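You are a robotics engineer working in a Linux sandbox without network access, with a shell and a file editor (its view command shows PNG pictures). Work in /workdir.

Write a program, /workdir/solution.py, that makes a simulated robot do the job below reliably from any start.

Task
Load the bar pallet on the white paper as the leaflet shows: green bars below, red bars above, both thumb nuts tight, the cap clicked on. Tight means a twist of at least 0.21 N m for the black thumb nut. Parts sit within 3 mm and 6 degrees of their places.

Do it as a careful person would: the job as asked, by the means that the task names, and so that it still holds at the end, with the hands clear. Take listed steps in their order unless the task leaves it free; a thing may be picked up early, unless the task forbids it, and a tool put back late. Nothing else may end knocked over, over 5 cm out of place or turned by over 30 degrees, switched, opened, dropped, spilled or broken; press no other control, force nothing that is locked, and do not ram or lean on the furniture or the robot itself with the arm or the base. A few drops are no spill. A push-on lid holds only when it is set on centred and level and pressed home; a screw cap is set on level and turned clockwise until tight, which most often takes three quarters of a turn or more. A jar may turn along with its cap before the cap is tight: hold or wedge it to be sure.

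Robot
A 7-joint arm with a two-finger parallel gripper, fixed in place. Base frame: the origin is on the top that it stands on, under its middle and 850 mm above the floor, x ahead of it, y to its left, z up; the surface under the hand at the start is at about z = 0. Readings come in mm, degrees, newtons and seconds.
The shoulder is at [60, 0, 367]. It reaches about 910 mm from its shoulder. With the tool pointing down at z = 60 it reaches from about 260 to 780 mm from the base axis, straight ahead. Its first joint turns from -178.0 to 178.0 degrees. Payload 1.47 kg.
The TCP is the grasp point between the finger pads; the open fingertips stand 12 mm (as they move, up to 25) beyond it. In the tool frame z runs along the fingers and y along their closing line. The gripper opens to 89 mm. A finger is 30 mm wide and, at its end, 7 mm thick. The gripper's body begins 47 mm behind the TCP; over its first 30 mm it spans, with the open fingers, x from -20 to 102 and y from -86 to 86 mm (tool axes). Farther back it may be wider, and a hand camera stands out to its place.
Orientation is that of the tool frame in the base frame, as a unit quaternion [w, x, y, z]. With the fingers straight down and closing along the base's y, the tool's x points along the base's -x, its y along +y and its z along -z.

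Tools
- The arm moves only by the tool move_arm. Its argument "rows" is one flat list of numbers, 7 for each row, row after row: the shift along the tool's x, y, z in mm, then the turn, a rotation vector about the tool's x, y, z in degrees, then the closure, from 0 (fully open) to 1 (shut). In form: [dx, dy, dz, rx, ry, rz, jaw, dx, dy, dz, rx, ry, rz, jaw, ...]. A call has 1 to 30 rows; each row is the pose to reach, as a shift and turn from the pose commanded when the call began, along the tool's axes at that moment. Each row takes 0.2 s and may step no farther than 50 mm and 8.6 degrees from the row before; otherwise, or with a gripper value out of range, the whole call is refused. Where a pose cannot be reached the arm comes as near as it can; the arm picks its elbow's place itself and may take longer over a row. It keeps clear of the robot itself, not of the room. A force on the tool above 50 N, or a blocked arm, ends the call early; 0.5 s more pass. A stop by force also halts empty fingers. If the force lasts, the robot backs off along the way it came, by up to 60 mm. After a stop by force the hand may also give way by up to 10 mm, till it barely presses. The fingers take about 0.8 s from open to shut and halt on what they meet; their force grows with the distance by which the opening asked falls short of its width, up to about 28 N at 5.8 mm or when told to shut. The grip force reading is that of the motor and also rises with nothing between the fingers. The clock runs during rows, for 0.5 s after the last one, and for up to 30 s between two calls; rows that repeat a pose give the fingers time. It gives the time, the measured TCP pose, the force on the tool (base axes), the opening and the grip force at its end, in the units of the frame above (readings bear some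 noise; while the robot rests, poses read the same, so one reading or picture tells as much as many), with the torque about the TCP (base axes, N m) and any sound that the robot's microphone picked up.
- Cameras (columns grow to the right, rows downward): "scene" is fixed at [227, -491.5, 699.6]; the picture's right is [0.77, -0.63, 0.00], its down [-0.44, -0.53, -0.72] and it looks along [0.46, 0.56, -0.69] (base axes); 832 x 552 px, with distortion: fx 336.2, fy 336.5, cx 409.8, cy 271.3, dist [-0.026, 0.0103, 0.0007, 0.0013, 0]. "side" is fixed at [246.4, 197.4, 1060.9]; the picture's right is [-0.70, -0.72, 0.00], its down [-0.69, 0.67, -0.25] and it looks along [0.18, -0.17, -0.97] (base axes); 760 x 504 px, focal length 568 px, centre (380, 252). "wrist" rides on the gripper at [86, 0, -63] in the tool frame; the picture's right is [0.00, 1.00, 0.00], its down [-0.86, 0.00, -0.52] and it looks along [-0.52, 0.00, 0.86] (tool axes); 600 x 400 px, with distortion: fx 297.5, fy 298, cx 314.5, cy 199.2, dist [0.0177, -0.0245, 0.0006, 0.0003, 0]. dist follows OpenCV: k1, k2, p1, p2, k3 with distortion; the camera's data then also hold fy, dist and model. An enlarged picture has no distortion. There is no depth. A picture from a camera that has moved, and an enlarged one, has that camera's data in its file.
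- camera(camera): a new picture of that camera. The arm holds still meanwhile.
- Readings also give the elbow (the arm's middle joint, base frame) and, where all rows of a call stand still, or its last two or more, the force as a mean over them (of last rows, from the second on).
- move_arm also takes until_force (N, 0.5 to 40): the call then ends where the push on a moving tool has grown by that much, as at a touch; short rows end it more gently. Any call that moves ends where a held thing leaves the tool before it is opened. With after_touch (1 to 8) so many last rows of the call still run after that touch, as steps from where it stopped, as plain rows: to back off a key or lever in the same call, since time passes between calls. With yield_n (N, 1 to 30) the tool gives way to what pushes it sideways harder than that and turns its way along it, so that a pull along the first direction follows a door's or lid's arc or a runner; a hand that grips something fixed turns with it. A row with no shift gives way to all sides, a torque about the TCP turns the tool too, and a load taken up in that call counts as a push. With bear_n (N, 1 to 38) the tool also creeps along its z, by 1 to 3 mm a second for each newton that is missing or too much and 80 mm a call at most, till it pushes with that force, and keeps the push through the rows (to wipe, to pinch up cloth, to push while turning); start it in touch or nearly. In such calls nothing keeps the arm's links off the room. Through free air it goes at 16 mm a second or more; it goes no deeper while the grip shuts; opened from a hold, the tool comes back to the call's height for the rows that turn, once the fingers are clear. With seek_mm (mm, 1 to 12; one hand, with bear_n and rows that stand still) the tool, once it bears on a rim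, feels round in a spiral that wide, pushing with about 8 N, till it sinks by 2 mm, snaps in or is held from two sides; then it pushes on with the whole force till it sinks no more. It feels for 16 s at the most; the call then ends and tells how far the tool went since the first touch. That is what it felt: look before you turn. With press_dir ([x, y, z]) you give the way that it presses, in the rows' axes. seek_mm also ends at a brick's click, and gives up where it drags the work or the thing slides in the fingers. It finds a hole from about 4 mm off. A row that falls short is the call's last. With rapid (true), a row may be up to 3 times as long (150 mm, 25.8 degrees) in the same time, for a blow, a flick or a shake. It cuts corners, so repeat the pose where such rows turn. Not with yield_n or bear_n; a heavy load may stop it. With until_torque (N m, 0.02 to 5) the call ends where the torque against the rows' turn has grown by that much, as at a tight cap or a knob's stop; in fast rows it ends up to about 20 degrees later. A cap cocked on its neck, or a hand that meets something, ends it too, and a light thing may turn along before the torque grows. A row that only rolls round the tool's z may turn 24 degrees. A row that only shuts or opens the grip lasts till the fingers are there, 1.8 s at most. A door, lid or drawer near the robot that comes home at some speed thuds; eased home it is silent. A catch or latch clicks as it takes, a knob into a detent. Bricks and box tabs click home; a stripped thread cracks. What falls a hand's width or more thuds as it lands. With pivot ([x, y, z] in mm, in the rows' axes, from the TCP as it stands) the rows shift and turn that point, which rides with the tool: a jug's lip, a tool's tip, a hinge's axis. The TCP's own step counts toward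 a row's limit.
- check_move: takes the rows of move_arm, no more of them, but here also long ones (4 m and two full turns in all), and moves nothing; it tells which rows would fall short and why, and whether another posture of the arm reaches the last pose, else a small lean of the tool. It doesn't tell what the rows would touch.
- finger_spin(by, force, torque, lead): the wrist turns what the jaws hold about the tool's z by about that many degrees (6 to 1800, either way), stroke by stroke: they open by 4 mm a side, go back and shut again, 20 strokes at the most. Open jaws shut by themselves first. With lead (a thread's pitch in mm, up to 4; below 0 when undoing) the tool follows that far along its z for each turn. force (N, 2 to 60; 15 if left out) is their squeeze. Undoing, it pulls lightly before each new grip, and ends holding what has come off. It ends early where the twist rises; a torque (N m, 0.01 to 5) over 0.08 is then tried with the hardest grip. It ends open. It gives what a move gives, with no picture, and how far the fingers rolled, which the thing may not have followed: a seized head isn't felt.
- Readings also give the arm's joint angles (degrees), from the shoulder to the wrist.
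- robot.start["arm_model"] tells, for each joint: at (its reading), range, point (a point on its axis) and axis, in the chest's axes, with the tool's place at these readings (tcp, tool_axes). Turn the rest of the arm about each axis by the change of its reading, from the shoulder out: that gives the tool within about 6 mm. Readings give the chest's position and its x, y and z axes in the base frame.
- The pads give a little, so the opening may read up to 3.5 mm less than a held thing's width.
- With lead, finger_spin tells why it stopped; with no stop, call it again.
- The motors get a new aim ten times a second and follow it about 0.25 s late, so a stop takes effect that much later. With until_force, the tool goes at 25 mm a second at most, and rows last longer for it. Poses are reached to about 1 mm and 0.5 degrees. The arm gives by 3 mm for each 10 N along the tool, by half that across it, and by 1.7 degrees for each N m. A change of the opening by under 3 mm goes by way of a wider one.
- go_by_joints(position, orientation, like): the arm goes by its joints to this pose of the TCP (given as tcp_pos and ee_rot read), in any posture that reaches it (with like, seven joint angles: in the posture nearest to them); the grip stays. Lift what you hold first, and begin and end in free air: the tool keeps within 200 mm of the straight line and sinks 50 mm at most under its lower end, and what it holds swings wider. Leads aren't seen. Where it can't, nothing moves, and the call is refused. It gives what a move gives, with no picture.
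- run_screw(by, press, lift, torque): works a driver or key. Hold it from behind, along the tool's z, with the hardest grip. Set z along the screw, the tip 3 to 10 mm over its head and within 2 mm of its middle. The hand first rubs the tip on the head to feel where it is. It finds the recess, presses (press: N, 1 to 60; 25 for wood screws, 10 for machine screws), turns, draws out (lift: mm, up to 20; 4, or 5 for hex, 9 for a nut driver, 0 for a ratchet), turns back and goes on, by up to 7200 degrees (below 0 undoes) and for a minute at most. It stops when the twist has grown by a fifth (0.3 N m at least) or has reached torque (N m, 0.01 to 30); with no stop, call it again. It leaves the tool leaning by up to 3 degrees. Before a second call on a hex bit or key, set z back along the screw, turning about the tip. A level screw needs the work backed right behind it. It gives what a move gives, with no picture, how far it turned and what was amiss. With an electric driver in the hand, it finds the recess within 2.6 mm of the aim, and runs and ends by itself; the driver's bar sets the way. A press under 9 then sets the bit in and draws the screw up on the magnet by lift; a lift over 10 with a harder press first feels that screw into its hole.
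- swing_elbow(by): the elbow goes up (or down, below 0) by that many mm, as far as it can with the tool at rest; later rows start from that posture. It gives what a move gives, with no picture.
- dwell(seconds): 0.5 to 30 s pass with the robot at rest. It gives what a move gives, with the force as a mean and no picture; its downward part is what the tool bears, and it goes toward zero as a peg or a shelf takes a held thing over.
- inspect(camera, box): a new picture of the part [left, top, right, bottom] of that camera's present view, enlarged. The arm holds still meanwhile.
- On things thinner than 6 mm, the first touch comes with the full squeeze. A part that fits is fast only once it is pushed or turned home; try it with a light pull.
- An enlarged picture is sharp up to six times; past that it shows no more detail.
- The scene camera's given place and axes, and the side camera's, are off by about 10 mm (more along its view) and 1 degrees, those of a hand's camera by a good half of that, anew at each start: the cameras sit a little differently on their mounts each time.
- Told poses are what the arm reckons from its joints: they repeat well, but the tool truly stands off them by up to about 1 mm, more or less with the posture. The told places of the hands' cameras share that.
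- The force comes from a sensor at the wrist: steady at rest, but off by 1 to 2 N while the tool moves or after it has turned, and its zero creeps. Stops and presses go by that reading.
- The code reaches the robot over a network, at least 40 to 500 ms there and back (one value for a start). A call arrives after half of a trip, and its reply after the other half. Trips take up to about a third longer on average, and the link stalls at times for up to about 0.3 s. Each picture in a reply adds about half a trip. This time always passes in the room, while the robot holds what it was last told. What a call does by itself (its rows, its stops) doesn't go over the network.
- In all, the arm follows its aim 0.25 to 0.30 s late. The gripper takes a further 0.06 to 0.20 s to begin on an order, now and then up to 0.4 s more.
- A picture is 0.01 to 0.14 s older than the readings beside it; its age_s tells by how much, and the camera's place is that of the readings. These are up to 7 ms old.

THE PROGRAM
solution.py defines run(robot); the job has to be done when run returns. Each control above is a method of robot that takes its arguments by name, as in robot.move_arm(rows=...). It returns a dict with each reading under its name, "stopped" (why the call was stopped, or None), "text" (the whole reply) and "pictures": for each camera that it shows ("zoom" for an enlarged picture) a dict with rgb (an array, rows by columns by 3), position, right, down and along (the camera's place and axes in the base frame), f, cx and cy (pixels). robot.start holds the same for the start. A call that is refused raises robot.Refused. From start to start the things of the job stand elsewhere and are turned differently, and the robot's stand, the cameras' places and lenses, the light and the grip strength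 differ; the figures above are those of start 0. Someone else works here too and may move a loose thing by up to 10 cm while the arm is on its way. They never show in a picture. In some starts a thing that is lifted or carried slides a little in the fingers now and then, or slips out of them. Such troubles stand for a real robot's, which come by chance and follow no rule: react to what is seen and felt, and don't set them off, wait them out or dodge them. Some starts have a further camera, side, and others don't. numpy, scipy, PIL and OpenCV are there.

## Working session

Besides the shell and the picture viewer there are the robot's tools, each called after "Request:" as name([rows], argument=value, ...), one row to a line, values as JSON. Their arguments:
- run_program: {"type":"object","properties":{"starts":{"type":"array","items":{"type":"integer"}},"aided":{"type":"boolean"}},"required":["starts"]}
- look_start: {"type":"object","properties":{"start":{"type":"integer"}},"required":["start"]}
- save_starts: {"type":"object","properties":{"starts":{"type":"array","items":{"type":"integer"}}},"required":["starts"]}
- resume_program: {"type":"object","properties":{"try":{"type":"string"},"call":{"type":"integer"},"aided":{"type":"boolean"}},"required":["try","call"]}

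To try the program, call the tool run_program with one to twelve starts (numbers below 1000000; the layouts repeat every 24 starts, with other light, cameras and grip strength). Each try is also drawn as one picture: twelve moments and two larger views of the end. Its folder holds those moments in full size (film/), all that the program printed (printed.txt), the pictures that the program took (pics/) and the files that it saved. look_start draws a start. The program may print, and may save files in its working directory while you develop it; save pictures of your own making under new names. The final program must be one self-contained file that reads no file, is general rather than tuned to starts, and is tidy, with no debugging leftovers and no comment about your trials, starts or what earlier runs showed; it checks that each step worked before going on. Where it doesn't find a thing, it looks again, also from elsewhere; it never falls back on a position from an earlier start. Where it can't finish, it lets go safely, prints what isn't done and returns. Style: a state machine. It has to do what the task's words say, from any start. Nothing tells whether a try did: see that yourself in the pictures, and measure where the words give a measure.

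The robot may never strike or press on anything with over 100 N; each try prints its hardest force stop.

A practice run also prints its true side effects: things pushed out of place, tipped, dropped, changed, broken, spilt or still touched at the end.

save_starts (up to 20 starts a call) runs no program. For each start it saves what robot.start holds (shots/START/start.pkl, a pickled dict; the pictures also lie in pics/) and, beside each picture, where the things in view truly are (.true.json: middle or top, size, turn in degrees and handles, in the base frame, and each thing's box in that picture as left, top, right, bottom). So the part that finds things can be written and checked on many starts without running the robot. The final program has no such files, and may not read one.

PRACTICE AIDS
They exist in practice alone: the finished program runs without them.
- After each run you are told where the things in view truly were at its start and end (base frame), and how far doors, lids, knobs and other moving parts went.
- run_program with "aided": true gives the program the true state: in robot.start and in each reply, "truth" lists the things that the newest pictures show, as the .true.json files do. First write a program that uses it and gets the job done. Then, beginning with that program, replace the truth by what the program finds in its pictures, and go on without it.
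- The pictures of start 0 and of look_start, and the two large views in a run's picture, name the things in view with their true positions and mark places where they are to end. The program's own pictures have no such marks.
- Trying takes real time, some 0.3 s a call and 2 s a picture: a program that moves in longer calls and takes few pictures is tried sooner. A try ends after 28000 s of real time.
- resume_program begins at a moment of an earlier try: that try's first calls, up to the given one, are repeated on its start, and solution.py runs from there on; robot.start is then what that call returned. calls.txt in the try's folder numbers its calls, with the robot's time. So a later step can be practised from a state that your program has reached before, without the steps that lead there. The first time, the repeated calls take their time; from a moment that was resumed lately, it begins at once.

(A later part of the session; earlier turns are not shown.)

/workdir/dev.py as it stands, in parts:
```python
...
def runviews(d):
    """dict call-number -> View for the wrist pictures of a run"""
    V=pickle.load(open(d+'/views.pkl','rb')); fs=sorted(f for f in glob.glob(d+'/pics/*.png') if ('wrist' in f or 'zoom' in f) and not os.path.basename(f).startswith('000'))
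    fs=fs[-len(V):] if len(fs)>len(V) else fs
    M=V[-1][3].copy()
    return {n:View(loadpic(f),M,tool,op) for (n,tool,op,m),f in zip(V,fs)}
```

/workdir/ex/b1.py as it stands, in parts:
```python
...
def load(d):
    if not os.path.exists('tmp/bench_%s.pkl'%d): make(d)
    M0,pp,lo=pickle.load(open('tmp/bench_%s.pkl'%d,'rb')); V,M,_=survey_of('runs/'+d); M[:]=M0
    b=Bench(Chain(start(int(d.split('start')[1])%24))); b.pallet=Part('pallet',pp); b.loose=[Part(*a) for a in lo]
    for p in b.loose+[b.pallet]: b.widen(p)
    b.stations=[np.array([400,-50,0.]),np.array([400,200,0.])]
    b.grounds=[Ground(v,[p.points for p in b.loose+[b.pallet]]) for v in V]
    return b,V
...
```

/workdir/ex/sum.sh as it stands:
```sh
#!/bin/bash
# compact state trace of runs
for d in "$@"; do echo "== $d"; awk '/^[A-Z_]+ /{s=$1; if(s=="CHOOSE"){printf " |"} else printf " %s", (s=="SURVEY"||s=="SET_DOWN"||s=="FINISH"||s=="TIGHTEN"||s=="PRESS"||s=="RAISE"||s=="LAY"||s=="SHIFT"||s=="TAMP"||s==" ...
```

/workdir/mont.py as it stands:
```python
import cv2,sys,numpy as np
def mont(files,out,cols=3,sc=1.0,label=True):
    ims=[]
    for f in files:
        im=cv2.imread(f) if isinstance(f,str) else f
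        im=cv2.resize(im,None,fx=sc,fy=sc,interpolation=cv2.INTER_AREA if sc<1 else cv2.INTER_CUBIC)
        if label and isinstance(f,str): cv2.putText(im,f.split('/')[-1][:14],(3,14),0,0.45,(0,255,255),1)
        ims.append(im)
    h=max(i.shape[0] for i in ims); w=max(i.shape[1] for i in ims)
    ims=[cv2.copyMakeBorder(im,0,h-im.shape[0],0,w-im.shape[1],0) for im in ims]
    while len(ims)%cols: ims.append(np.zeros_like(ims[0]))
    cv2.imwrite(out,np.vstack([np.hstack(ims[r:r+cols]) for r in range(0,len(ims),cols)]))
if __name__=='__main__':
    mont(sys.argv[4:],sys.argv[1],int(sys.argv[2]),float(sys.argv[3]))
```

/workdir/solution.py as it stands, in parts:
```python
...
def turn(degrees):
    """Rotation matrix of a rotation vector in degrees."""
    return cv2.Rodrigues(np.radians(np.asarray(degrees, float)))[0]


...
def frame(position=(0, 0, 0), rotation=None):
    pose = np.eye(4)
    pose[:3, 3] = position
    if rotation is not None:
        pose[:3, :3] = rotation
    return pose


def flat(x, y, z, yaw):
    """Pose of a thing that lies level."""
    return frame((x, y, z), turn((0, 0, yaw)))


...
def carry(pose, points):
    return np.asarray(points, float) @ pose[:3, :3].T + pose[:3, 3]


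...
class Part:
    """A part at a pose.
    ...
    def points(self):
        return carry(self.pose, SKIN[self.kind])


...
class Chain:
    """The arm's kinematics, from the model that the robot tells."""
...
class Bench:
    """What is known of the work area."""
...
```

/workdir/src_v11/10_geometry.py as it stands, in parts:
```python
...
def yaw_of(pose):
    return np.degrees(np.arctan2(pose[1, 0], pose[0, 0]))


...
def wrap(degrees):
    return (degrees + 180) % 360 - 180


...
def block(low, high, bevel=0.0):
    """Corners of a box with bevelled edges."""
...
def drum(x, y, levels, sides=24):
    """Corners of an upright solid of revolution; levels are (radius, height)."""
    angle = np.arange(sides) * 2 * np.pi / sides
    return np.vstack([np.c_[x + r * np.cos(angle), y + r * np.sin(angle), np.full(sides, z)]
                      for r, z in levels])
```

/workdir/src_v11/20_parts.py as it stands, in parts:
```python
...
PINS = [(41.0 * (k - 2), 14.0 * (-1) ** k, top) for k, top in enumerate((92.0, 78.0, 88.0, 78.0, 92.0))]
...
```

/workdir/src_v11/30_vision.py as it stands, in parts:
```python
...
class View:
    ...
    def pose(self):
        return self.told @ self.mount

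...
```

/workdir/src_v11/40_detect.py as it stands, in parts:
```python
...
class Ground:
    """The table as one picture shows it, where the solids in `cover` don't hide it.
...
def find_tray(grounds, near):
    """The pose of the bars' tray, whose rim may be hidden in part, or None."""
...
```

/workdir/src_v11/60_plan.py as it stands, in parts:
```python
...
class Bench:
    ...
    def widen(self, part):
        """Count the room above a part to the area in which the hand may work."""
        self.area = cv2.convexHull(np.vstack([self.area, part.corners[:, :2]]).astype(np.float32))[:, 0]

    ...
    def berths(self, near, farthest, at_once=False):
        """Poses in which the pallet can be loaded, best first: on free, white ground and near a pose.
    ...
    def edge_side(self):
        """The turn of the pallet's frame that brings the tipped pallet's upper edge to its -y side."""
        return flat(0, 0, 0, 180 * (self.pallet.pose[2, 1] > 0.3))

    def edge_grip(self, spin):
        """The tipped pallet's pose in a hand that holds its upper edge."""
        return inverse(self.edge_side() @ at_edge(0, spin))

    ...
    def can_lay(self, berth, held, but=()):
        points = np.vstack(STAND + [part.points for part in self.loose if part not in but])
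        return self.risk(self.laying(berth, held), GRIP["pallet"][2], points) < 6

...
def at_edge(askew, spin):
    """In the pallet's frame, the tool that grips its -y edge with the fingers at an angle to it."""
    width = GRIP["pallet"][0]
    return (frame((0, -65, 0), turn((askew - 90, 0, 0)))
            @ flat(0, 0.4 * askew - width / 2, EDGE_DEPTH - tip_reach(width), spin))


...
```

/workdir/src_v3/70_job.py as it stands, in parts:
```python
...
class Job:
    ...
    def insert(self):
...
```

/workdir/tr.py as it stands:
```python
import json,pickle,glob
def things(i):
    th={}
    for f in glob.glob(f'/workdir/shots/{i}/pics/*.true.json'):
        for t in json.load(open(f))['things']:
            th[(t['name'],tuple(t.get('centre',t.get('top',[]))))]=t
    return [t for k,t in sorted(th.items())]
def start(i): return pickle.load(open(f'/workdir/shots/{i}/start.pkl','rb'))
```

```bash
cd /workdir; grep -v "camera\|inspect" runs/036_start198/log.txt | grep -v "^    [a-z]" | cut -c1-200 | sed -n '10,135p'
```

```text
   #25 40s go_by_ [475.7 252.2 210.5] F [ 1.3 -0.6  0.6] o 89.0  [ 30  12   1 123   0  46  90]  
   #30 50s go_by_ [475.8 253.  210.3] F [ 0.8 -0.2  0.2] o 89.0  [ 29  12   2 123  -1  45 -89]  
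   #33 54s go_by_ [475.4 252.5 380.3] F [ 0.6 -0.1  0. ] o 89.0  [ 28   1   3 107   0  72 -90]  
  mount [-0.7, 2.7, 2.8, -0.2, 0.4, -0.2] pallet ('[365.2 130.1  73.4] y132.4 t57.2', (0.74), 293)
CHOOSE 
  target nut [275.1 253.6   7.2] y0.0 t0.4 0.93 tool [275.2 253.7  30.3] y123.9 t0.4 cpu 0.8
  berth [269.2 162.1   0. ] y132.4 t0.0 pallet [365.2 130.1  73.4] y132.4 t57.2 cpu 0.8
APPROACH nut
   #38 77s go_by_ [275.5 255.1 164.8] F [ 0.5 -0.2  0.2] o 89.0  [ 49  -7   1 156   0  32 -74]  
  target nut [275.5 254.    8.4] y-0.0 t0.8 0.96 tool [275.6 254.3  31.5] y130.2 t0.8 cpu 1.0
PICK nut
   #42 82s move_a [275.9 256.2 164.9] F [ 0.7 -0.5  0.5] o 44.8    
   #43 84s move_a [275.6 254.4  73. ] F [ 0.3 -0.4  0.2] o 44.8    
   #45 86s move_a [275.5 254.4  31.5] F [-0.2  0.   0.2] o 44.8 {'until_force': 7}   
   #46 88s move_a [275.4 254.4  31.7] F [-0.5  0.   0.2] o 31.7    
   #47 90s move_a [275.5 254.   43.4] F [ 0.2  0.  -0.4] o 31.7 {'until_force': 8}   
   #48 92s move_a [275.2 254.3  73.5] F [ 0.3  0.  -0.4] o 31.7    
   #49 93s move_a [276.2 255.4 165.4] F [0.3 0.1 0. ] o 30.7    
SET_DOWN nut
   #50 95s go_by_ [376.5 253.5 199.6] F [ 0.4  0.4 -0.3] o 30.7  [ 44   0  -5 140   0  40 -80]  
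   #51 99s go_by_ [475.6 252.8 300.1] F [ 0.8  0.1 -0.1] o 30.7  [ 40   5  -9 116   1  59  89]  
  held (array([-2.7, -0.2, 24.5]), [-0.0, -0.0, -1.0]) 0.95
   #55 106s go_by_ [446.7  54.4 250. ] F [ 1.2  0.2 -0.1] o 30.7  [ 10  -9  -2 140   0  48  26]  
   #56 108s go_by_ [ 418.9 -144.7  200.4] F [ 1.6  0.1 -0.1] o 30.7  [-16  -4  -6 144   0  39 -44]  
   #57 110s go_by_ [ 338.  -275.4  164.3] F [ 1.1 -0.2  0.2] o 30.7  [-43   3  -2 145   0  33 -44]  
   #59 112s move_a [ 338.4 -275.9   72.2] F [1. 0. 0.] o 30.7    
   #60 114s move_a [ 338.3 -276.2   40.9] F [-0.1  0.  -0.1] o 30.7 {'until_force': 5}   
   #61 116s move_a [ 338.8 -276.7   31.7] F [ 0.4 -0.3 -0.3] o 30.7 {'until_force': 4}  STOP stopped in row 7: touchw's line, as far along as the tool got 
   #62 117s move_a [ 338.7 -276.6   31.7] F [ 0.4 -0.2 -0.4] o 44.8    
   #63 120s move_a [ 338.2 -276.   164.7] F [ 0.2 -0.1 -0.6] o 44.8    
CHOOSE nut
  berth [269.2 162.1   0. ] y132.4 t0.0 pallet [365.2 130.1  73.4] y132.4 t57.2 cpu 0.4
RAISE nut
   #64 122s go_by_ [ 418.8 -143.9  200.8] F [ 0.  -0.4 -0.2] o 44.8  [-30  -4   8 144   1  40 -45]  
   #65 124s go_by_ [372.9  99.2 202.7] F [-1.   0.1 -0.6] o 44.8  [  18  -15    0  155    0   40 -121]  
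   #66 126s go_by_ [341.9  99.8 202.8] F [-0.8  0.2 -0.6] o 44.8  [  19  -24   -2  163    6   38 -120]  
   #69 130s move_a [342.4  99.8 202.9] F [-0.9  0.1 -0.4] o 59.5    
   #70 131s move_a [342.2 102.1 172.5] F [-0.9  0.2 -0.5] o 59.5    
   #71 134s move_a [343.7 107.3 112.2] F [0.  0.  0.4] o 59.5 {'until_force': 6}   
   #72 136s move_a [345.9 108.4 115.5] F [2.6 2.6 0.8] o 30.7    
   #73 139s move_a [384.8 145.  131.2] F [-5.9 -2.9  3.6] o 16.0    
   #74 142s move_a [388.2 147.9 230.2] F [ -0.1   0.  -12.3] o 15.7    
LAY pallet
   #75 144s move_a [305.7 153.7 250.1] F [  0.4   0.2 -12.4] o 15.7    
   #79 149s move_a [339.3 175.1 249.7] F [ -0.1   0.2 -12.6] o 15.7    
   #82 155s move_a [419.4 173.  249.5] F [ -0.2   0.  -12.3] o 15.7    
   #86 163s move_a [387.8 147.4 151.6] F [  0.    0.3 -11.9] o 15.7    
   #87 166s move_a [387.7 148.2 131.5] F [  0.2   0.  -12.3] o 15.7 {'until_force': 6}  STOP stopped in row 10: touchw's line, as far along as the tool got 
   #88 168s move_a [388.2 148.  131.7] F [-0.2 -0.6 -0.2] o 60.2    
   #89 171s move_a [342.7 107.2 108.6] F [ 0.1  0.1 -0.1] o 60.2    
   #90 173s move_a [342.6 106.7 108.7] F [-0.1 -0.1 -0.3] o 62.1    
   #91 174s move_a [343.  107.4 161.6] F [ 0.  -0.3 -0.6] o 62.1    
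  berth [269.2 162.1   0. ] y132.4 t0.0 pallet [364.7 129.8  73. ] y132.5 t56.6 cpu 4.7
SURVEY pallet
   #92 176s move_a [343.1 107.5 161.5] F [-0.1 -0.3 -0.7] o 89.0    
   #93 177s go_by_ [373.6 106.8 200.7] F [-0.3  0.  -0.4] o 89.0  [  19  -14    0  155    0   39 -122]  
   #94 180s go_by_ [471.1 -59.5 380. ] F [ 1.  -0.4  0. ] o 89.0  [ -8 -12   0 121   0  71   0]  
   #100 190s go_by_ [470.9 -59.1 379.8] F [-0.5 -0.1 -0.3] o 89.0  [  -6  -12   -2  121    0   71 -165]  
   #104 196s go_by_ [385.8 191.7 380.3] F [-0.9  0.2 -0.5] o 89.0  [  30  -20    1  128    0   72 -161]  
   #105 198s go_by_ [300.  443.  379.3] F [-1.6  0.3 -0.9] o 89.0  [  55    5    7  102   -1   73 -164]  
   #108 202s go_by_ [301.2 442.4 210.2] F [-1.4 -0.1 -0.8] o 89.0  [  61   15    0  118    0   47 -165]  
   #111 209s go_by_ [301.3 442.2 210.3] F [ 0.6 -0.3  0. ] o 89.0  [ 62  15  -1 119   1  46  -1]  
   #114 212s go_by_ [302.2 442.3 380.4] F [0.6 0.2 0. ] o 89.0  [ 60   5   1 102   0  73   0]  
  mount [-0.8, 4.0, 1.6, -0.1, 0.5, -0.1] pallet ('[359.8 137.3  69.2] y131.1 t58.2', (0.82), 194)
CHOOSE pallet
  berth [279.8 169.3   0. ] y131.1 t0.0 pallet [359.8 137.3  69.2] y131.1 t58.2 cpu 0.4
RAISE pallet
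   #117 225s go_by_ [312.  278.6 289.4] F [ 0.2 -0.1  0. ] o 89.0  [ 44 -18   5 143  -1  52 -47]  
   #118 227s go_by_ [322.2 115.  198.7] F [-0.4  0.1 -0.1] o 89.0  [  25  -31   -1  171   -3   31 -105]  
   #121 231s move_a [322.3 115.3 198.8] F [-0.2  0.  -0.1] o 60.2    
   #122 233s move_a [325.1 115.4 168.9] F [-0.2 -0.1 -0.1] o 60.2    
   #123 236s move_a [333.6 118.5 109.3] F [ 0.2 -0.1  0. ] o 60.2 {'until_force': 6}   
   #124 238s move_a [335.7 120.6 111.8] F [3.  2.8 0. ] o 27.2    
   #125 240s move_a [376.4 156.9 126.5] F [-1.3 -3.4 -2.1] o 16.0    
   #126 244s move_a [378.4 159.2 230.3] F [  0.2   0.1 -12.7] o 16.0    
LAY pallet
   #127 246s move_a [298.4 163.3 249.5] F [  0.4   0.4 -12.3] o 16.0    
   #131 252s move_a [331.4 186.3 249.7] F [  0.5   0.2 -12.5] o 16.0    
   #134 258s move_a [412.2 187.2 249.4] F [  0.2  -0.1 -12.2] o 16.0    
   #137 265s move_a [377.5 158.9 148.7] F [-1.9  1.9 -7.9] o 16.0    
   #138 266s move_a [377.  158.5 148.4] F [ -0.5   0.4 -11.4] o 16.0 {'until_force': 6}  STOP stopped in row 3: touchw's line, as far along as the tool got 
   #139 268s move_a [378.  158.5 149. ] F [-0.3 -0.1 -0.1] o 60.2    
   #140 271s move_a [333.3 118.7 110.1] F [-0.1  0.  -0.2] o 60.2    
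   #141 273s move_a [333.3 118.4 110.7] F [-0.2  0.  -0.3] o 62.1    
   #142 275s move_a [334.1 117.9 166.1] F [-0.2 -0.2 -0.4] o 62.1    
  berth [279.8 169.3   0. ] y131.1 t0.0 pallet [359.4 137.1  69.3] y131.2 t57.6 cpu 4.0
SURVEY pallet
   #143 276s move_a [334.2 118.  166.1] F [-0.2 -0.1 -0.4] o 89.0    
   #144 278s go_by_ [402.8  28.7 273. ] F [ 0.2  0.1 -0.3] o 89.0  [  7 -24  -3 151   0  49 -79]  
   #145 280s go_by_ [471.5 -59.2 380.1] F [ 0.6  0.1 -0.3] o 89.0  [ -4 -12  -4 121  -1  71 -44]  
   #149 288s go_by_ [471.3 -58.5 379.4] F [-0.6  0.  -0.3] o 89.0  [-11 -12   2 121   0  71 135]  
   #154 296s go_by_ [471.9 261.3 379.6] F [ 0.4  0.  -0.2] o 89.0  [ 25   2   8 106   0  72 135]  
   #161 304s go_by_ [472.3 260.4 209.4] F [0.3 0.1 0.2] o 89.0  [ 31  12   1 122   0  45 136]  
   #165 312s go_by_ [472.6 259.9 209.6] F [ 0.2 -0.2 -0.1] o 89.0  [ 30  12   3 123  -1  45 -45]  
   #169 318s go_by_ [472.6 260.5 380.4] F [ 0.5  0.  -0.1] o 89.0  [ 29   2   4 106   0  72 -45]  
  mount [-1.3, 2.5, 3.1, -0.3, 0.5, -0.1] pallet ('[347.6 151.8  67.6] y131.0 t58.4', (0.82), 451)
CHOOSE pallet
  berth [267.6 159.8   0. ] y131.0 t0.0 pallet [347.6 151.8  67.6] y131.0 t58.4 cpu 0.3
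RAISE pallet
   #172 332s go_by_ [315.3 133.8 197.7] F [-0.3  0.   0. ] o 89.0  [ 29 -27   0 168  -4  35 -99]  
   #175 336s move_a [315.4 133.9 197.6] F [-0.4  0.   0. ] o 60.2    
   #176 337s move_a [316.6 133.2 167. ] F [-0.3  0.1  0.1] o 60.2    
   #177 340s move_a [323.1 133.6 107.2] F [ 0.2 -0.3  0. ] o 60.2 {'until_force': 6}   
   #178 342s move_a [325.  135.6 109.3] F [1.  3.4 1.7] o 30.7    
   #179 345s move_a [364.4 170.1 124.8] F [-3.1 -5.2  2.6] o 16.0    
   #180 348s move_a [366.5 172.3 229.5] F [  0.3   0.  -12.6] o 16.0    
LAY pallet
   #181 350s move_a [290.3 176.9 250. ] F [  0.4   0.1 -12.6] o 16.0    
   #185 356s move_a [321.4 200.8 250.5] F [  0.3  -0.1 -12.6] o 16.0    
   #188 362s move_a [402.1 205.3 250.3] F [  0.2  -0.2 -12.6] o 16.0    
   #191 370s move_a [366.8 172.3 145.8] F [  0.2  -0.1 -12.7] o 16.0    
   #192 371s move_a [366.5 172.1 143.5] F [ -0.2   0.1 -12.5] o 16.0 {'until_force': 6}  STOP stopped in row 3: touchw's line, as far along as the tool got 
   #193 373s move_a [367.1 172.9 143.2] F [ 0.1 -0.1  0.3] o 59.5    
   #194 376s move_a [322.3 133.7 104.6] F [ 0.1 -0.1 -0.1] o 59.5    
   #195 377s move_a [322.6 132.9 105.6] F [0. 0. 0.] o 62.1    
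   #196 379s move_a [322.6 133.4 162.9] F [ 0.1  0.  -0.1] o 62.1    
  berth [267.6 159.8   0. ] y131.0 t0.0 pallet [346.9 151.5  67.1] y131.0 t57.7 cpu 3.1
SURVEY pallet
   #197 380s move_a [322.8 133.6 162.9] F [ 0.  -0.2  0. ] o 89.0    
   #198 382s go_by_ [397.1  37.2 271.6] F [-0.2  0.1  0. ] o 89.0  [   8  -24   -1  150    0   51 -122]  
   #199 384s go_by_ [471.6 -59.5 380.1] F [-0.1  0.  -0.1] o 89.0  [  -6  -12   -2  121    0   71 -135]  
   #203 392s go_by_ [471.3 -59.2 380.2] F [ 0.6 -0.2  0.5] o 89.0  [ -9 -12   1 121   0  71  45]  
   #206 397s go_by_ [386.2 191.5 380.1] F [ 1.  -0.2  0.3] o 89.0  [ 26 -19   3 128   1  72  48]  
   #207 399s go_by_ [300.8 442.7 379.9] F [ 0.5 -0.3  0. ] o 89.0  [ 51   5  11 102  -1  73  46]  
   #212 404s go_by_ [301.9 442.  209.3] F [ 1.2  0.  -0.2] o 89.0  [ 60  15   2 118   0  47  45]  
   #215 411s go_by_ [302.4 441.7 210.1] F [-1.   0.1 -0.2] o 89.0  [  57   15    5  119   -2   46 -134]  
```

View /workdir/runs/036_start198/film.png

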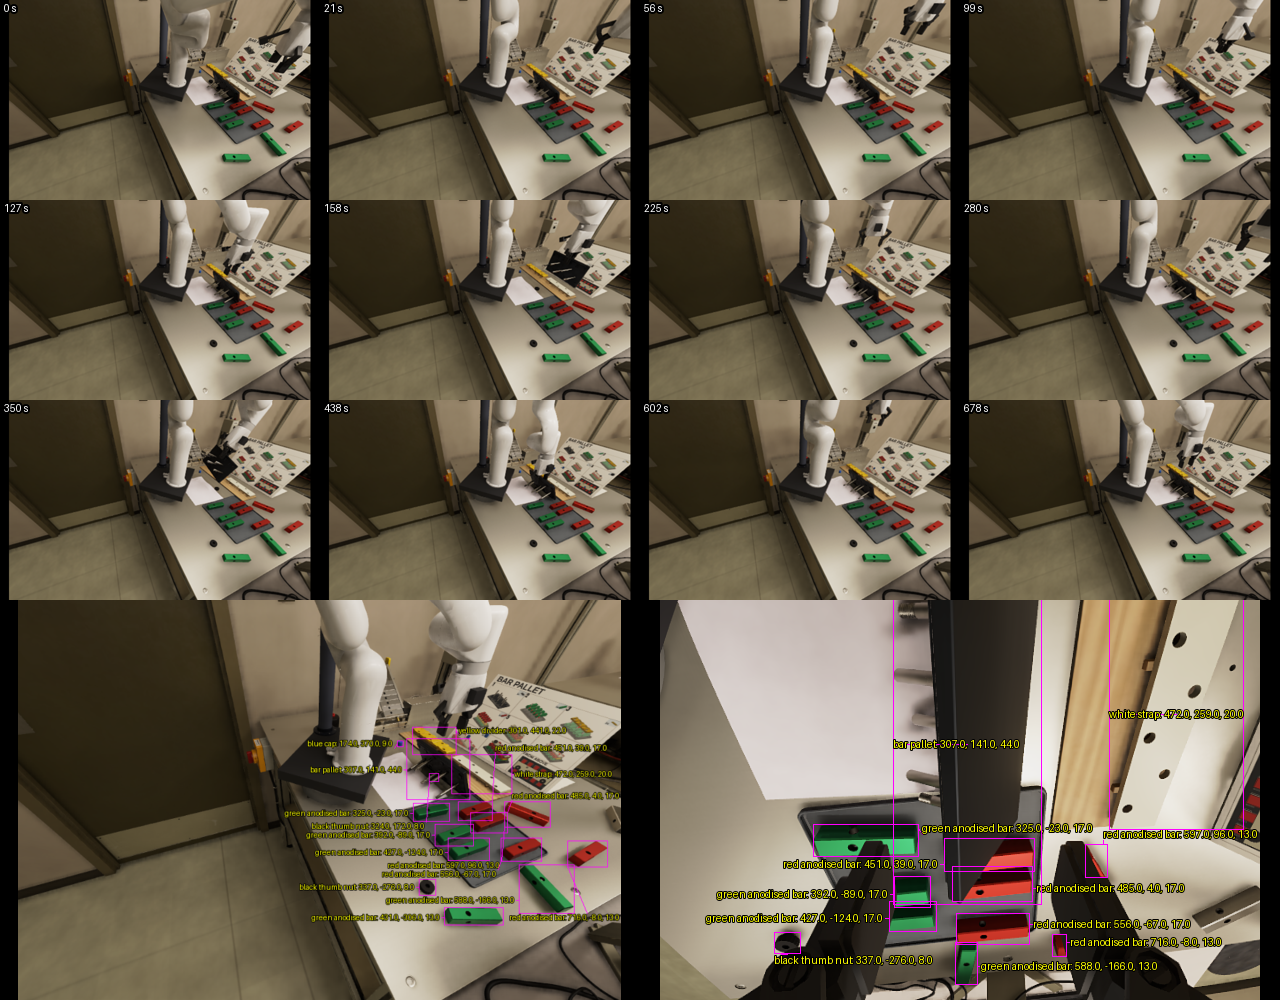

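```bash
cd /workdir; for d in runs/029_start102 runs/027_start78; do echo == $d; bash ex/sum.sh $d | tail -1 | cut -c1-150; grep -n "berth\|^LAY\|^SHIFT\|^RAISE\|mount\|target nut" $d/log.txt | cut -c1-170 | head -16; n=$(grep -n "^LAY" $d/log.txt | head -1 | cut -d: -f1); sed -n "$n,+18p" $d/log.txt | grep move_a | cut -c1-120; done; sed -n '/^SURVEY/,/^CHOOSE/p' runs/036_start198/log.txt | grep "^    [a-z]" | head -14; grep -n "camera\|inspect" runs/036_start198/log.txt | sed -n '20,36p' | cut -c1-80; ls runs/036_start198/pics | sed -n '40,90p' | grep png | tr '\n' ' '; cat dev.py
```

```text
== runs/029_start102
 SURVEY |n AP PI SET_DOWN SURVEY |n AP PI SET_DOWN | RAISE LAY SURVEY |n AP PI SET_DOWN | SHIFT SURVEY |g .(-0.2) |g .(0.1) |g .(-1.5) |g ~(-1.1) |g A
26:  mount [2.7, -3.3, -3.4, -0.3, 0.1, 0.3] pallet ('[366.  130.5  72.3] y132.5 t57.2', (0.75), 254)
42:  target nut [276.3 253.9   7. ] y0.0 t0.6 0.93 tool [276.4 254.1  30. ] y134.3 t0.6 cpu 0.9
43:  berth [270.  166.5   0. ] y132.5 t0.0 pallet [366.  130.5  72.3] y132.5 t57.2 cpu 0.9
48:  target nut [275.2 254.3   7.8] y0.0 t0.4 0.98 tool [275.1 254.3  30.9] y125.5 t0.4 cpu 1.0
78:  mount [3.1, -1.1, -5.3, -0.1, -0.0, 0.3] pallet ('[365.7 130.2  74.3] y132.6 t56.9', (0.77), 184)
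94:  target nut [242.8 221.5  10.5] y-0.0 t0.2 0.91 tool [242.6 224.1  32.7] y94.4 t29.8 cpu 1.3
95:  berth [269.7 166.2   0. ] y132.6 t0.0 pallet [365.7 130.2  74.3] y132.6 t56.9 cpu 1.3
105:  target nut [241.7 221.8  10. ] y-0.0 t0.2 0.93 tool [241.7 224.6  32.2] y90.3 t30.2 cpu 3.7
127:  berth [269.7 166.2   0. ] y132.6 t0.0 pallet [365.7 130.2  74.3] y132.6 t56.9 cpu 0.4
128:RAISE nut
138:LAY pallet
154:  berth [269.7 166.2   0. ] y132.6 t0.0 pallet [205.7 242.2   0. ] y144.6 t0.0 cpu 5.2
177:  mount [2.6, -2.7, -3.9, -0.2, 0.1, 0.3] pallet ('[196.7 227.3   0.4] y145.4 t0.1', (0.9), 654)
194:  target nut [329.1 177.3   7.2] y-0.0 t0.4 0.96 tool [329.3 177.3  30.3] y-28.4 t0.4 cpu 0.6
195:  berth [269.7 166.2   0. ] y132.6 t0.0 pallet [196.7 227.3   0.4] y145.4 t0.1 cpu 0.6
200:  target nut [328.6 177.2   8.1] y0.0 t0.9 0.96 tool [328.8 176.9  31.2] y-29.8 t0.9 cpu 0.6
   #108 226s move_a [306.1 154.1 250.2] F [ -0.3   0.1 -12.8] o 15.6    
   #112 232s move_a [339.6 174.3 250.2] F [ -0.2   0.  -12.6] o 15.6    
   #115 239s move_a [419.7 172.3 249.8] F [ -0.2  -0.2 -12.1] o 15.6    
   #119 250s move_a [232.8 281.7 229.9] F [ -0.1  -0.3 -12.4] o 15.6    
   #120 257s move_a [240.2 290.5 114.5] F [ -0.1   0.4 -13. ] o 16.1 {'until_force': 12}   
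   #121 260s move_a [220.2 262.   88.6] F [ -0.2   0.  -12.4] o 16.1 {'until_force': 6}   
   #122 262s move_a [220.6 263.   81.4] F [  0.2   0.1 -11.9] o 15.6 {'until_force': 4}  STOP stopped in row 6: touchw's
   #123 264s move_a [219.8 262.3  81. ] F [ 1.1  0.9 -4.8] o 62.4    
   #124 270s move_a [249.8 304.3  64.4] F [-0.1  0.   0.1] o 61.9 {'until_force': 15}   
   #125 273s move_a [249.2 303.9 165.4] F [ 0.3  0.2 -0.1] o 61.9    
   #126 274s move_a [249.9 304.6 165.4] F [0.1 0.3 0.1] o 88.8    
== runs/027_start78
 SURVEY |n AP PI SET_DOWN | RAISE LAY SURVEY |n AP PI SET_DOWN | SHIFT SURVEY |g .(-0.7) |g .(-1.1) |g AP PI AL AL AL IN CH(None) SURVEY |g AP PI AL S
27:  mount [-1.6, -3.6, 8.6, 0.1, -0.1, -0.4] pallet ('[364.7 130.3  73.7] y132.5 t57.4', (0.73), 287)
43:  target nut [274.6 253.6   7.7] y0.0 t0.6 0.94 tool [274.9 253.6  30.8] y127.7 t0.6 cpu 0.7
44:  berth [268.7 162.3   0. ] y132.5 t0.0 pallet [364.7 130.3  73.7] y132.5 t57.4 cpu 0.7
49:  target nut [274.2 253.6   8.2] y-0.0 t0.5 0.98 tool [274.  253.6  31.2] y124.6 t0.5 cpu 0.9
73:  berth [268.7 162.3   0. ] y132.5 t0.0 pallet [364.7 130.3  73.7] y132.5 t57.4 cpu 0.4
74:RAISE nut
84:LAY pallet
100:  berth [268.7 162.3   0. ] y132.5 t0.0 pallet [212.7 234.3   0. ] y102.5 t0.0 cpu 4.8
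121:  mount [-1.9, -3.6, 8.5, 0.0, -0.0, -0.4] pallet ('[203.1 232.6  -0.1] y102.6 t0.1', (0.95), 791)
138:  target nut [324.8 175.    7.5] y-0.0 t0.3 0.97 tool [324.9 175.   30.5] y-12.4 t0.3 cpu 0.8
139:  berth [264.7 166.3   0. ] y132.5 t0.0 pallet [203.1 232.6  -0.1] y102.6 t0.1 cpu 0.8
144:  target nut [325.3 174.8   7.6] y0.0 t1.0 0.96 tool [325.6 174.7  30.6] y-10.7 t1.0 cpu 0.5
163:  berth [264.7 166.3   0. ] y132.5 t0.0 pallet [203.1 232.6  -0.1] y102.6 t0.1 cpu 0.4
164:SHIFT nut
201:  mount [-1.6, -3.1, 8.5, 0.1, -0.1, -0.4] pallet ('[265.1 166.7   0. ] y131.8 t0.1', (0.97), 817)
345:  mount [-1.6, -3.1, 8.5, 0.1, -0.1, -0.4] pallet ('[264.4 166.    0.1] y132.2 t0.0', (0.91), 691)
   #68 129s move_a [305.7 155.1 250.6] F [ -0.2   0.6 -12.5] o 15.1    
   #72 134s move_a [339.7 175.6 250.1] F [  0.3  -0.3 -12.8] o 15.7    
   #75 140s move_a [420.  173.7 249.9] F [ -0.3  -0.2 -12.9] o 15.7    
   #79 148s move_a [255.8 264.5 230.2] F [  0.2   0.  -12.8] o 15.7    
   #80 155s move_a [270.4 247.  114.4] F [ -0.3  -0.1 -12.6] o 15.7 {'until_force': 12}   
   #81 158s move_a [236.3 239.3  88.6] F [  0.   -0.3 -12.4] o 15.7 {'until_force': 6}   
   #82 160s move_a [237.4 239.6  74.5] F [  0.4   0.3 -12.2] o 15.7 {'until_force': 4}  STOP stopped in row 10: touchw's
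   #83 162s move_a [236.2 240.1  72.8] F [ 0.6  0.5 -5.2] o 62.3    
   #84 168s move_a [286.5 250.9  62.9] F [-0.3  0.1 -0.3] o 61.5 {'until_force': 15}   
   #85 171s move_a [287.1 250.8 164.3] F [-0.2  0.2 -0.3] o 61.5    
   #86 172s move_a [288.1 250.8 164.3] F [-0.1  0.3 -0.5] o 88.7    
    cap [174.6 370.3  10. ] y-0.0 t0.2 1.0 0.78
    strap [473.  259.3  20.1] y133.3 t0.3 1.0 0.95
    red [597.3  96.   12.2] y-16.0 t0.9 0.99 0.96
    green [325.2 -22.7  15.9] y-140.8 t0.3 0.98 0.6
    red [485.5   5.2  16.5] y-135.0 t0.5 0.97 0.7
    green [ 588.8 -166.1   12. ] y123.8 t0.5 0.97 0.89
    green [ 427.3 -124.3   15.4] y-137.1 t0.6 0.96 0.78
    red [450.9  39.6  16.2] y-134.4 t0.7 0.96 0.62
    red [717.6  -7.3  11.9] y-131.7 t0.3 0.96 0.9
    divider [301.2 441.7  19.9] y133.3 t0.1 0.95 0.93
    nut [275.1 253.6   7.2] y0.0 t0.4 0.93 0.74
    green [392.3 -88.2  16.3] y-135.0 t0.2 0.92 0.58
    red [556.7 -65.8  15.8] y-136.2 t0.3 0.9 0.79
    green [ 431.7 -304.6   13.6] y-157.2 t0.1 0.88 0.88
32:   #37 inspect {'camera': 'wrist', 'box': [333, 266, 435, 334]}
53:   #40 camera {'camera': 'wrist'}
54:   #41 inspect {'camera': 'wrist', 'box': [246, 98, 380, 188]}
67:   #53 camera {'camera': 'wrist'}
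68:   #54 inspect {'camera': 'wrist', 'box': [199, 187, 430, 341]}
84:   #68 camera {'camera': 'wrist'}
93:   #77 camera {'camera': 'wrist'}
94:   #78 inspect {'camera': 'wrist', 'box': [394, 84, 508, 160]}
96:   #81 camera {'camera': 'wrist'}
98:   #84 camera {'camera': 'wrist'}
99:   #85 inspect {'camera': 'wrist', 'box': [38, 127, 140, 195]}
111:   #96 camera {'camera': 'wrist'}
112:   #97 inspect {'camera': 'wrist', 'box': [410, 121, 512, 189]}
113:   #98 inspect {'camera': 'wrist', 'box': [0, 274, 102, 342]}
114:   #99 inspect {'camera': 'wrist', 'box': [69, 238, 171, 306]}
116:   #102 camera {'camera': 'wrist'}
117:   #103 inspect {'camera': 'wrist', 'box': [246, 116, 348, 184]}
040_wrist.png 044_wrist.png 045_zoom.png 046_zoom.png 050_wrist.png 051_zoom.png 066_wrist.png 067_zoom.png 085_wrist.png 096_wrist.png 097_zoom.png 101_wrist.png 104_wrist.png 105_zoom.png 119_wrist.png 120_zoom.png 121_zoom.png 122_zoom.png 126_wrist.png 127_zoom.png 131_wrist.png 135_wrist.png 138_wrist.png 142_wrist.png 147_wrist.png 157_wrist.png import glob,json,pickle,sys,os,time
import numpy as np, cv2
from mont import mont
from tr import things,start
for _f in sorted(glob.glob('/workdir/src/*.py')): exec(compile(open(_f).read(),_f,'exec'))
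np.set_printoptions(suppress=True,precision=2,linewidth=170)
def loadpic(f):
    p=json.load(open(f.replace('.png','.json'))); p['rgb']=cv2.imread(f)[...,::-1]; return p
def draw(view,parts,sc=1,cover=(),text=True):
    im=cv2.resize(np.clip(view.rgb,0,255).astype(np.uint8)[...,::-1].copy(),None,fx=sc,fy=sc,interpolation=cv2.INTER_CUBIC)
    H=view.heights(cover)
    for part in parts:
        pts,px,n,c=outline(SHAPE[part.kind],part.pose,view,H)
        if len(px)==0: continue
        o,cl=find_edges(view,px,n,c,2.0)
        for p,nn,oo,k in zip(px,n,o,cl):
            q=((p+.5)*sc-.5); cv2.circle(im,(int(round(q[0])),int(round(q[1]))),0 if sc<1.5 else 1,(255,255,0) if abs(oo)<1.0 and k>.2 else (255,0,255),-1)
        if text:
            q=px.min(0)*sc; cv2.putText(im,'%s%d'%(part.kind[0],part.share*100),(int(q[0]),int(q[1])+8),0,.4,(0,255,255),1)
    return im
KN={'green':'green anodised bar','red':'red anodised bar','nut':'black thumb nut','cap':'blue cap','strap':'white strap','divider':'yellow divider','pallet':'bar pallet'}
def truth(i,kind):
    T=things(i%24); r=[np.array(t['centre']) for t in T if t['name']==KN[kind]]
    if kind=='pallet' and not r:
        d=[t for t in T if t['name']=='yellow divider'][0]; r=[carry(flat(*d['centre'][:2],0,d['yaw']),[163,-295,0])]
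    return r
def runviews(d):
    """dict call-number -> View for the wrist pictures of a run"""
    V=pickle.load(open(d+'/views.pkl','rb')); fs=sorted(f for f in glob.glob(d+'/pics/*.png') if ('wrist' in f or 'zoom' in f) and not os.path.basename(f).startswith('000'))
    fs=fs[-len(V):] if len(fs)>len(V) else fs
    M=V[-1][3].copy()
    return {n:View(loadpic(f),M,tool,op) for (n,tool,op,m),f in zip(V,fs)}
```

```bash
cd /workdir; md5sum solution.py tmp/final_v11.py; diff -r src src_v11 && echo same; cat > tmp/lay198.py <<'E'
import sys,re; sys.path.insert(0,'/workdir')
exec(open('/workdir/dev.py').read())
d='runs/036_start198'; V=runviews(d); log=open(d+'/log.txt').read()
st=pickle.load(open('shots/6/start.pkl','rb')); ch=Chain(st); b=Bench(ch)
first=log[:log.index('CHOOSE')]
for m in re.finditer(r'^    (\w+) \[([^\]]*)\] y([-\d.]+)',first,re.M):
    x,y,z=map(float,m[2].split()); b.loose.append(Part(m[1],flat(x,y,z,float(m[3]))))
b.pallet=Part('pallet',flat(365.2,130.1,73.4,132.4)@frame(rotation=turn((-123,0,0))))
for yaw in (132.4,-47.6):
  for sg in (-123,123):
    P=flat(365.2,130.1,73.4,yaw)@frame(rotation=turn((sg,0,0)))
    print(yaw,sg,Part('pallet',P).points[:,2].min().round(1),carry(P,(0,0,46)).round(),P[2,1].round(2))
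print(sorted(V)[:40])
E
python3 tmp/lay198.py
```

```text
51b0f945bcfa7c6fb5e47805a47ed2e1  solution.py
51b0f945bcfa7c6fb5e47805a47ed2e1  tmp/final_v11.py
same
132.4 -123 7.4 [337. 104.  48.] -0.84
132.4 123 10.2 [394. 156.  48.] 0.84
-47.6 -123 7.4 [394. 156.  48.] -0.84
-47.6 123 10.2 [337. 104.  48.] 0.84
[10, 13, 14, 15, 16, 19, 20, 21, 22, 23, 24, 27, 28, 29, 32, 35, 36, 37, 40, 41, 53, 54, 68, 77, 78, 81, 84, 85, 96, 97, 98, 99, 102, 103, 107, 110, 113, 116, 120, 129]
```

```bash
cd /workdir; cat > tmp/plates.py <<'E'
import glob,re,numpy as np
out=[]
for d in sorted(glob.glob('runs/02[7-9]_start*')+glob.glob('runs/036*')):
    t=open(d+'/log.txt').read()
    for m in re.finditer(r'goal \[([^\]]*)\][^\n]*\nINSERT (strap|divider)\n((?:   #[^\n]*\n)+)CHECK(?:[^\n]*\n){1,7}?  on pin ([-\d.]+)',t):
        z=float(re.findall(r'move_a \[([^\]]*)\]',m[3])[-1].split()[2])
        out.append((round(z-float(m[1].split()[2]),1),float(m[4]),m[2][0],d[-3:]))
out.sort(); print(len(out),out[:4],out[-14:]); print(sorted(o[1] for o in out)[-10:])
E
python3 tmp/plates.py; cat >> tmp/lay198.py <<'E'
b.pallet=Part('pallet',flat(365.2,130.1,73.4,-47.6)@frame(rotation=turn((123,0,0))))
for p in b.loose+[b.pallet]: b.widen(p)
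b.stations=[np.array([471,-59,0.]),np.array([475,252,0.])]
sv=[v for n,v in V.items() if n<38 and v.focal[0]<320]
b.grounds=[Ground(v,[p.points for p in b.loose+[b.pallet]]) for v in sv]; b.tray=find_tray(b.grounds,b.stations[0])
b.loose=[p for p in b.loose if p.kind!='nut']+[Part('nut',flat(333,180,8,0)),Part('nut',flat(338,-276,8,0))]
b.berth=flat(269.2,162.1,0,132.4)
for spin in (0,180):
    held=b.edge_grip(spin)
    if abs(wrap(yaw_of(b.pallet.pose@b.edge_side()@at_edge(0,spin))-138))<60: break
for n in (77,81,84):
    v=V[n]; pose=v.tool@held
    cover=[carry(pose,block((-115,-72,-2),(115,72,18)))]+[carry(pose,drum(x,y,[(9,0),(9,z+4)])) for x,y,z in PINS]
    b.grounds.append(Ground(v,cover+[p.points for p in b.loose]))
for R in ((224,197,218,197,224),(218,197,218,197,218)):
  PIN_RADII=R
  for far in (100,120,140,160):
    t=time.time(); B=b.berths(b.berth,far,True); ok=[p for p in B[:25] if b.can_lay(p,held)]
    print(R[0],far,len(B),[(p[:2,3].round().tolist(),round(yaw_of(p))) for p in ok[:4]],round(time.time()-t,1))
E
python3 tmp/lay198.py | tail -8; ls runs/036_start117/state*.pkl | sort -V | tail -4
```

```text
94 [(-0.9, -0.1, 's', 't91'), (-0.8, 0.6, 'd', '113'), (-0.6, 0.4, 'd', '103'), (-0.6, 1.0, 'd', 't69')] [(0.8, 2.0, 'd', '109'), (0.9, 1.3, 'd', 't85'), (1.1, 0.3, 'd', '107'), (1.1, 1.7, 'd', '195'), (1.3, -0.2, 'd', '205'), (1.4, 0.7, 'd', '106'), (1.5, 1.6, 'd', '105'), (1.7, 1.3, 'd', 't81'), (1.9, 2.2, 'd', 't69'), (2.6, 2.6, 's', 't69'), (2.8, 0.1, 's', '110'), (3.0, 0.3, 's', 't94'), (3.1, 3.8, 's', '117'), (3.4, 3.9, 's', '101')]
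[1.7, 1.7, 1.8, 1.8, 2.0, 2.2, 2.2, 2.6, 3.8, 3.9]
224 100 18 [([209.0, 206.0], -72), ([233.0, 146.0], -72), ([241.0, 170.0], -78), ([241.0, 154.0], -66)] 0.7
224 120 22 [([209.0, 206.0], -72), ([233.0, 146.0], -72), ([241.0, 170.0], -78), ([241.0, 154.0], -66)] 0.7
224 140 26 [([209.0, 206.0], -72), ([181.0, 270.0], -30), ([233.0, 146.0], -72), ([241.0, 170.0], -78)] 0.8
224 160 33 [([157.0, 274.0], -30), ([161.0, 278.0], -24), ([161.0, 274.0], -36), ([209.0, 206.0], -72)] 1.0
218 100 24 [([209.0, 206.0], -72), ([233.0, 146.0], -72), ([217.0, 202.0], -78), ([233.0, 170.0], -78)] 0.6
218 120 27 [([209.0, 206.0], -72), ([233.0, 146.0], -72), ([217.0, 202.0], -78), ([233.0, 170.0], -78)] 0.7
218 140 31 [([209.0, 206.0], -72), ([181.0, 270.0], -30), ([233.0, 146.0], -72), ([217.0, 202.0], -78)] 0.8
218 160 38 [([157.0, 274.0], -30), ([161.0, 278.0], -24), ([161.0, 274.0], -36), ([209.0, 206.0], -72)] 0.9
runs/036_start117/state362.pkl
runs/036_start117/state386.pkl
runs/036_start117/state410.pkl
runs/036_start117/state463.pkl
```

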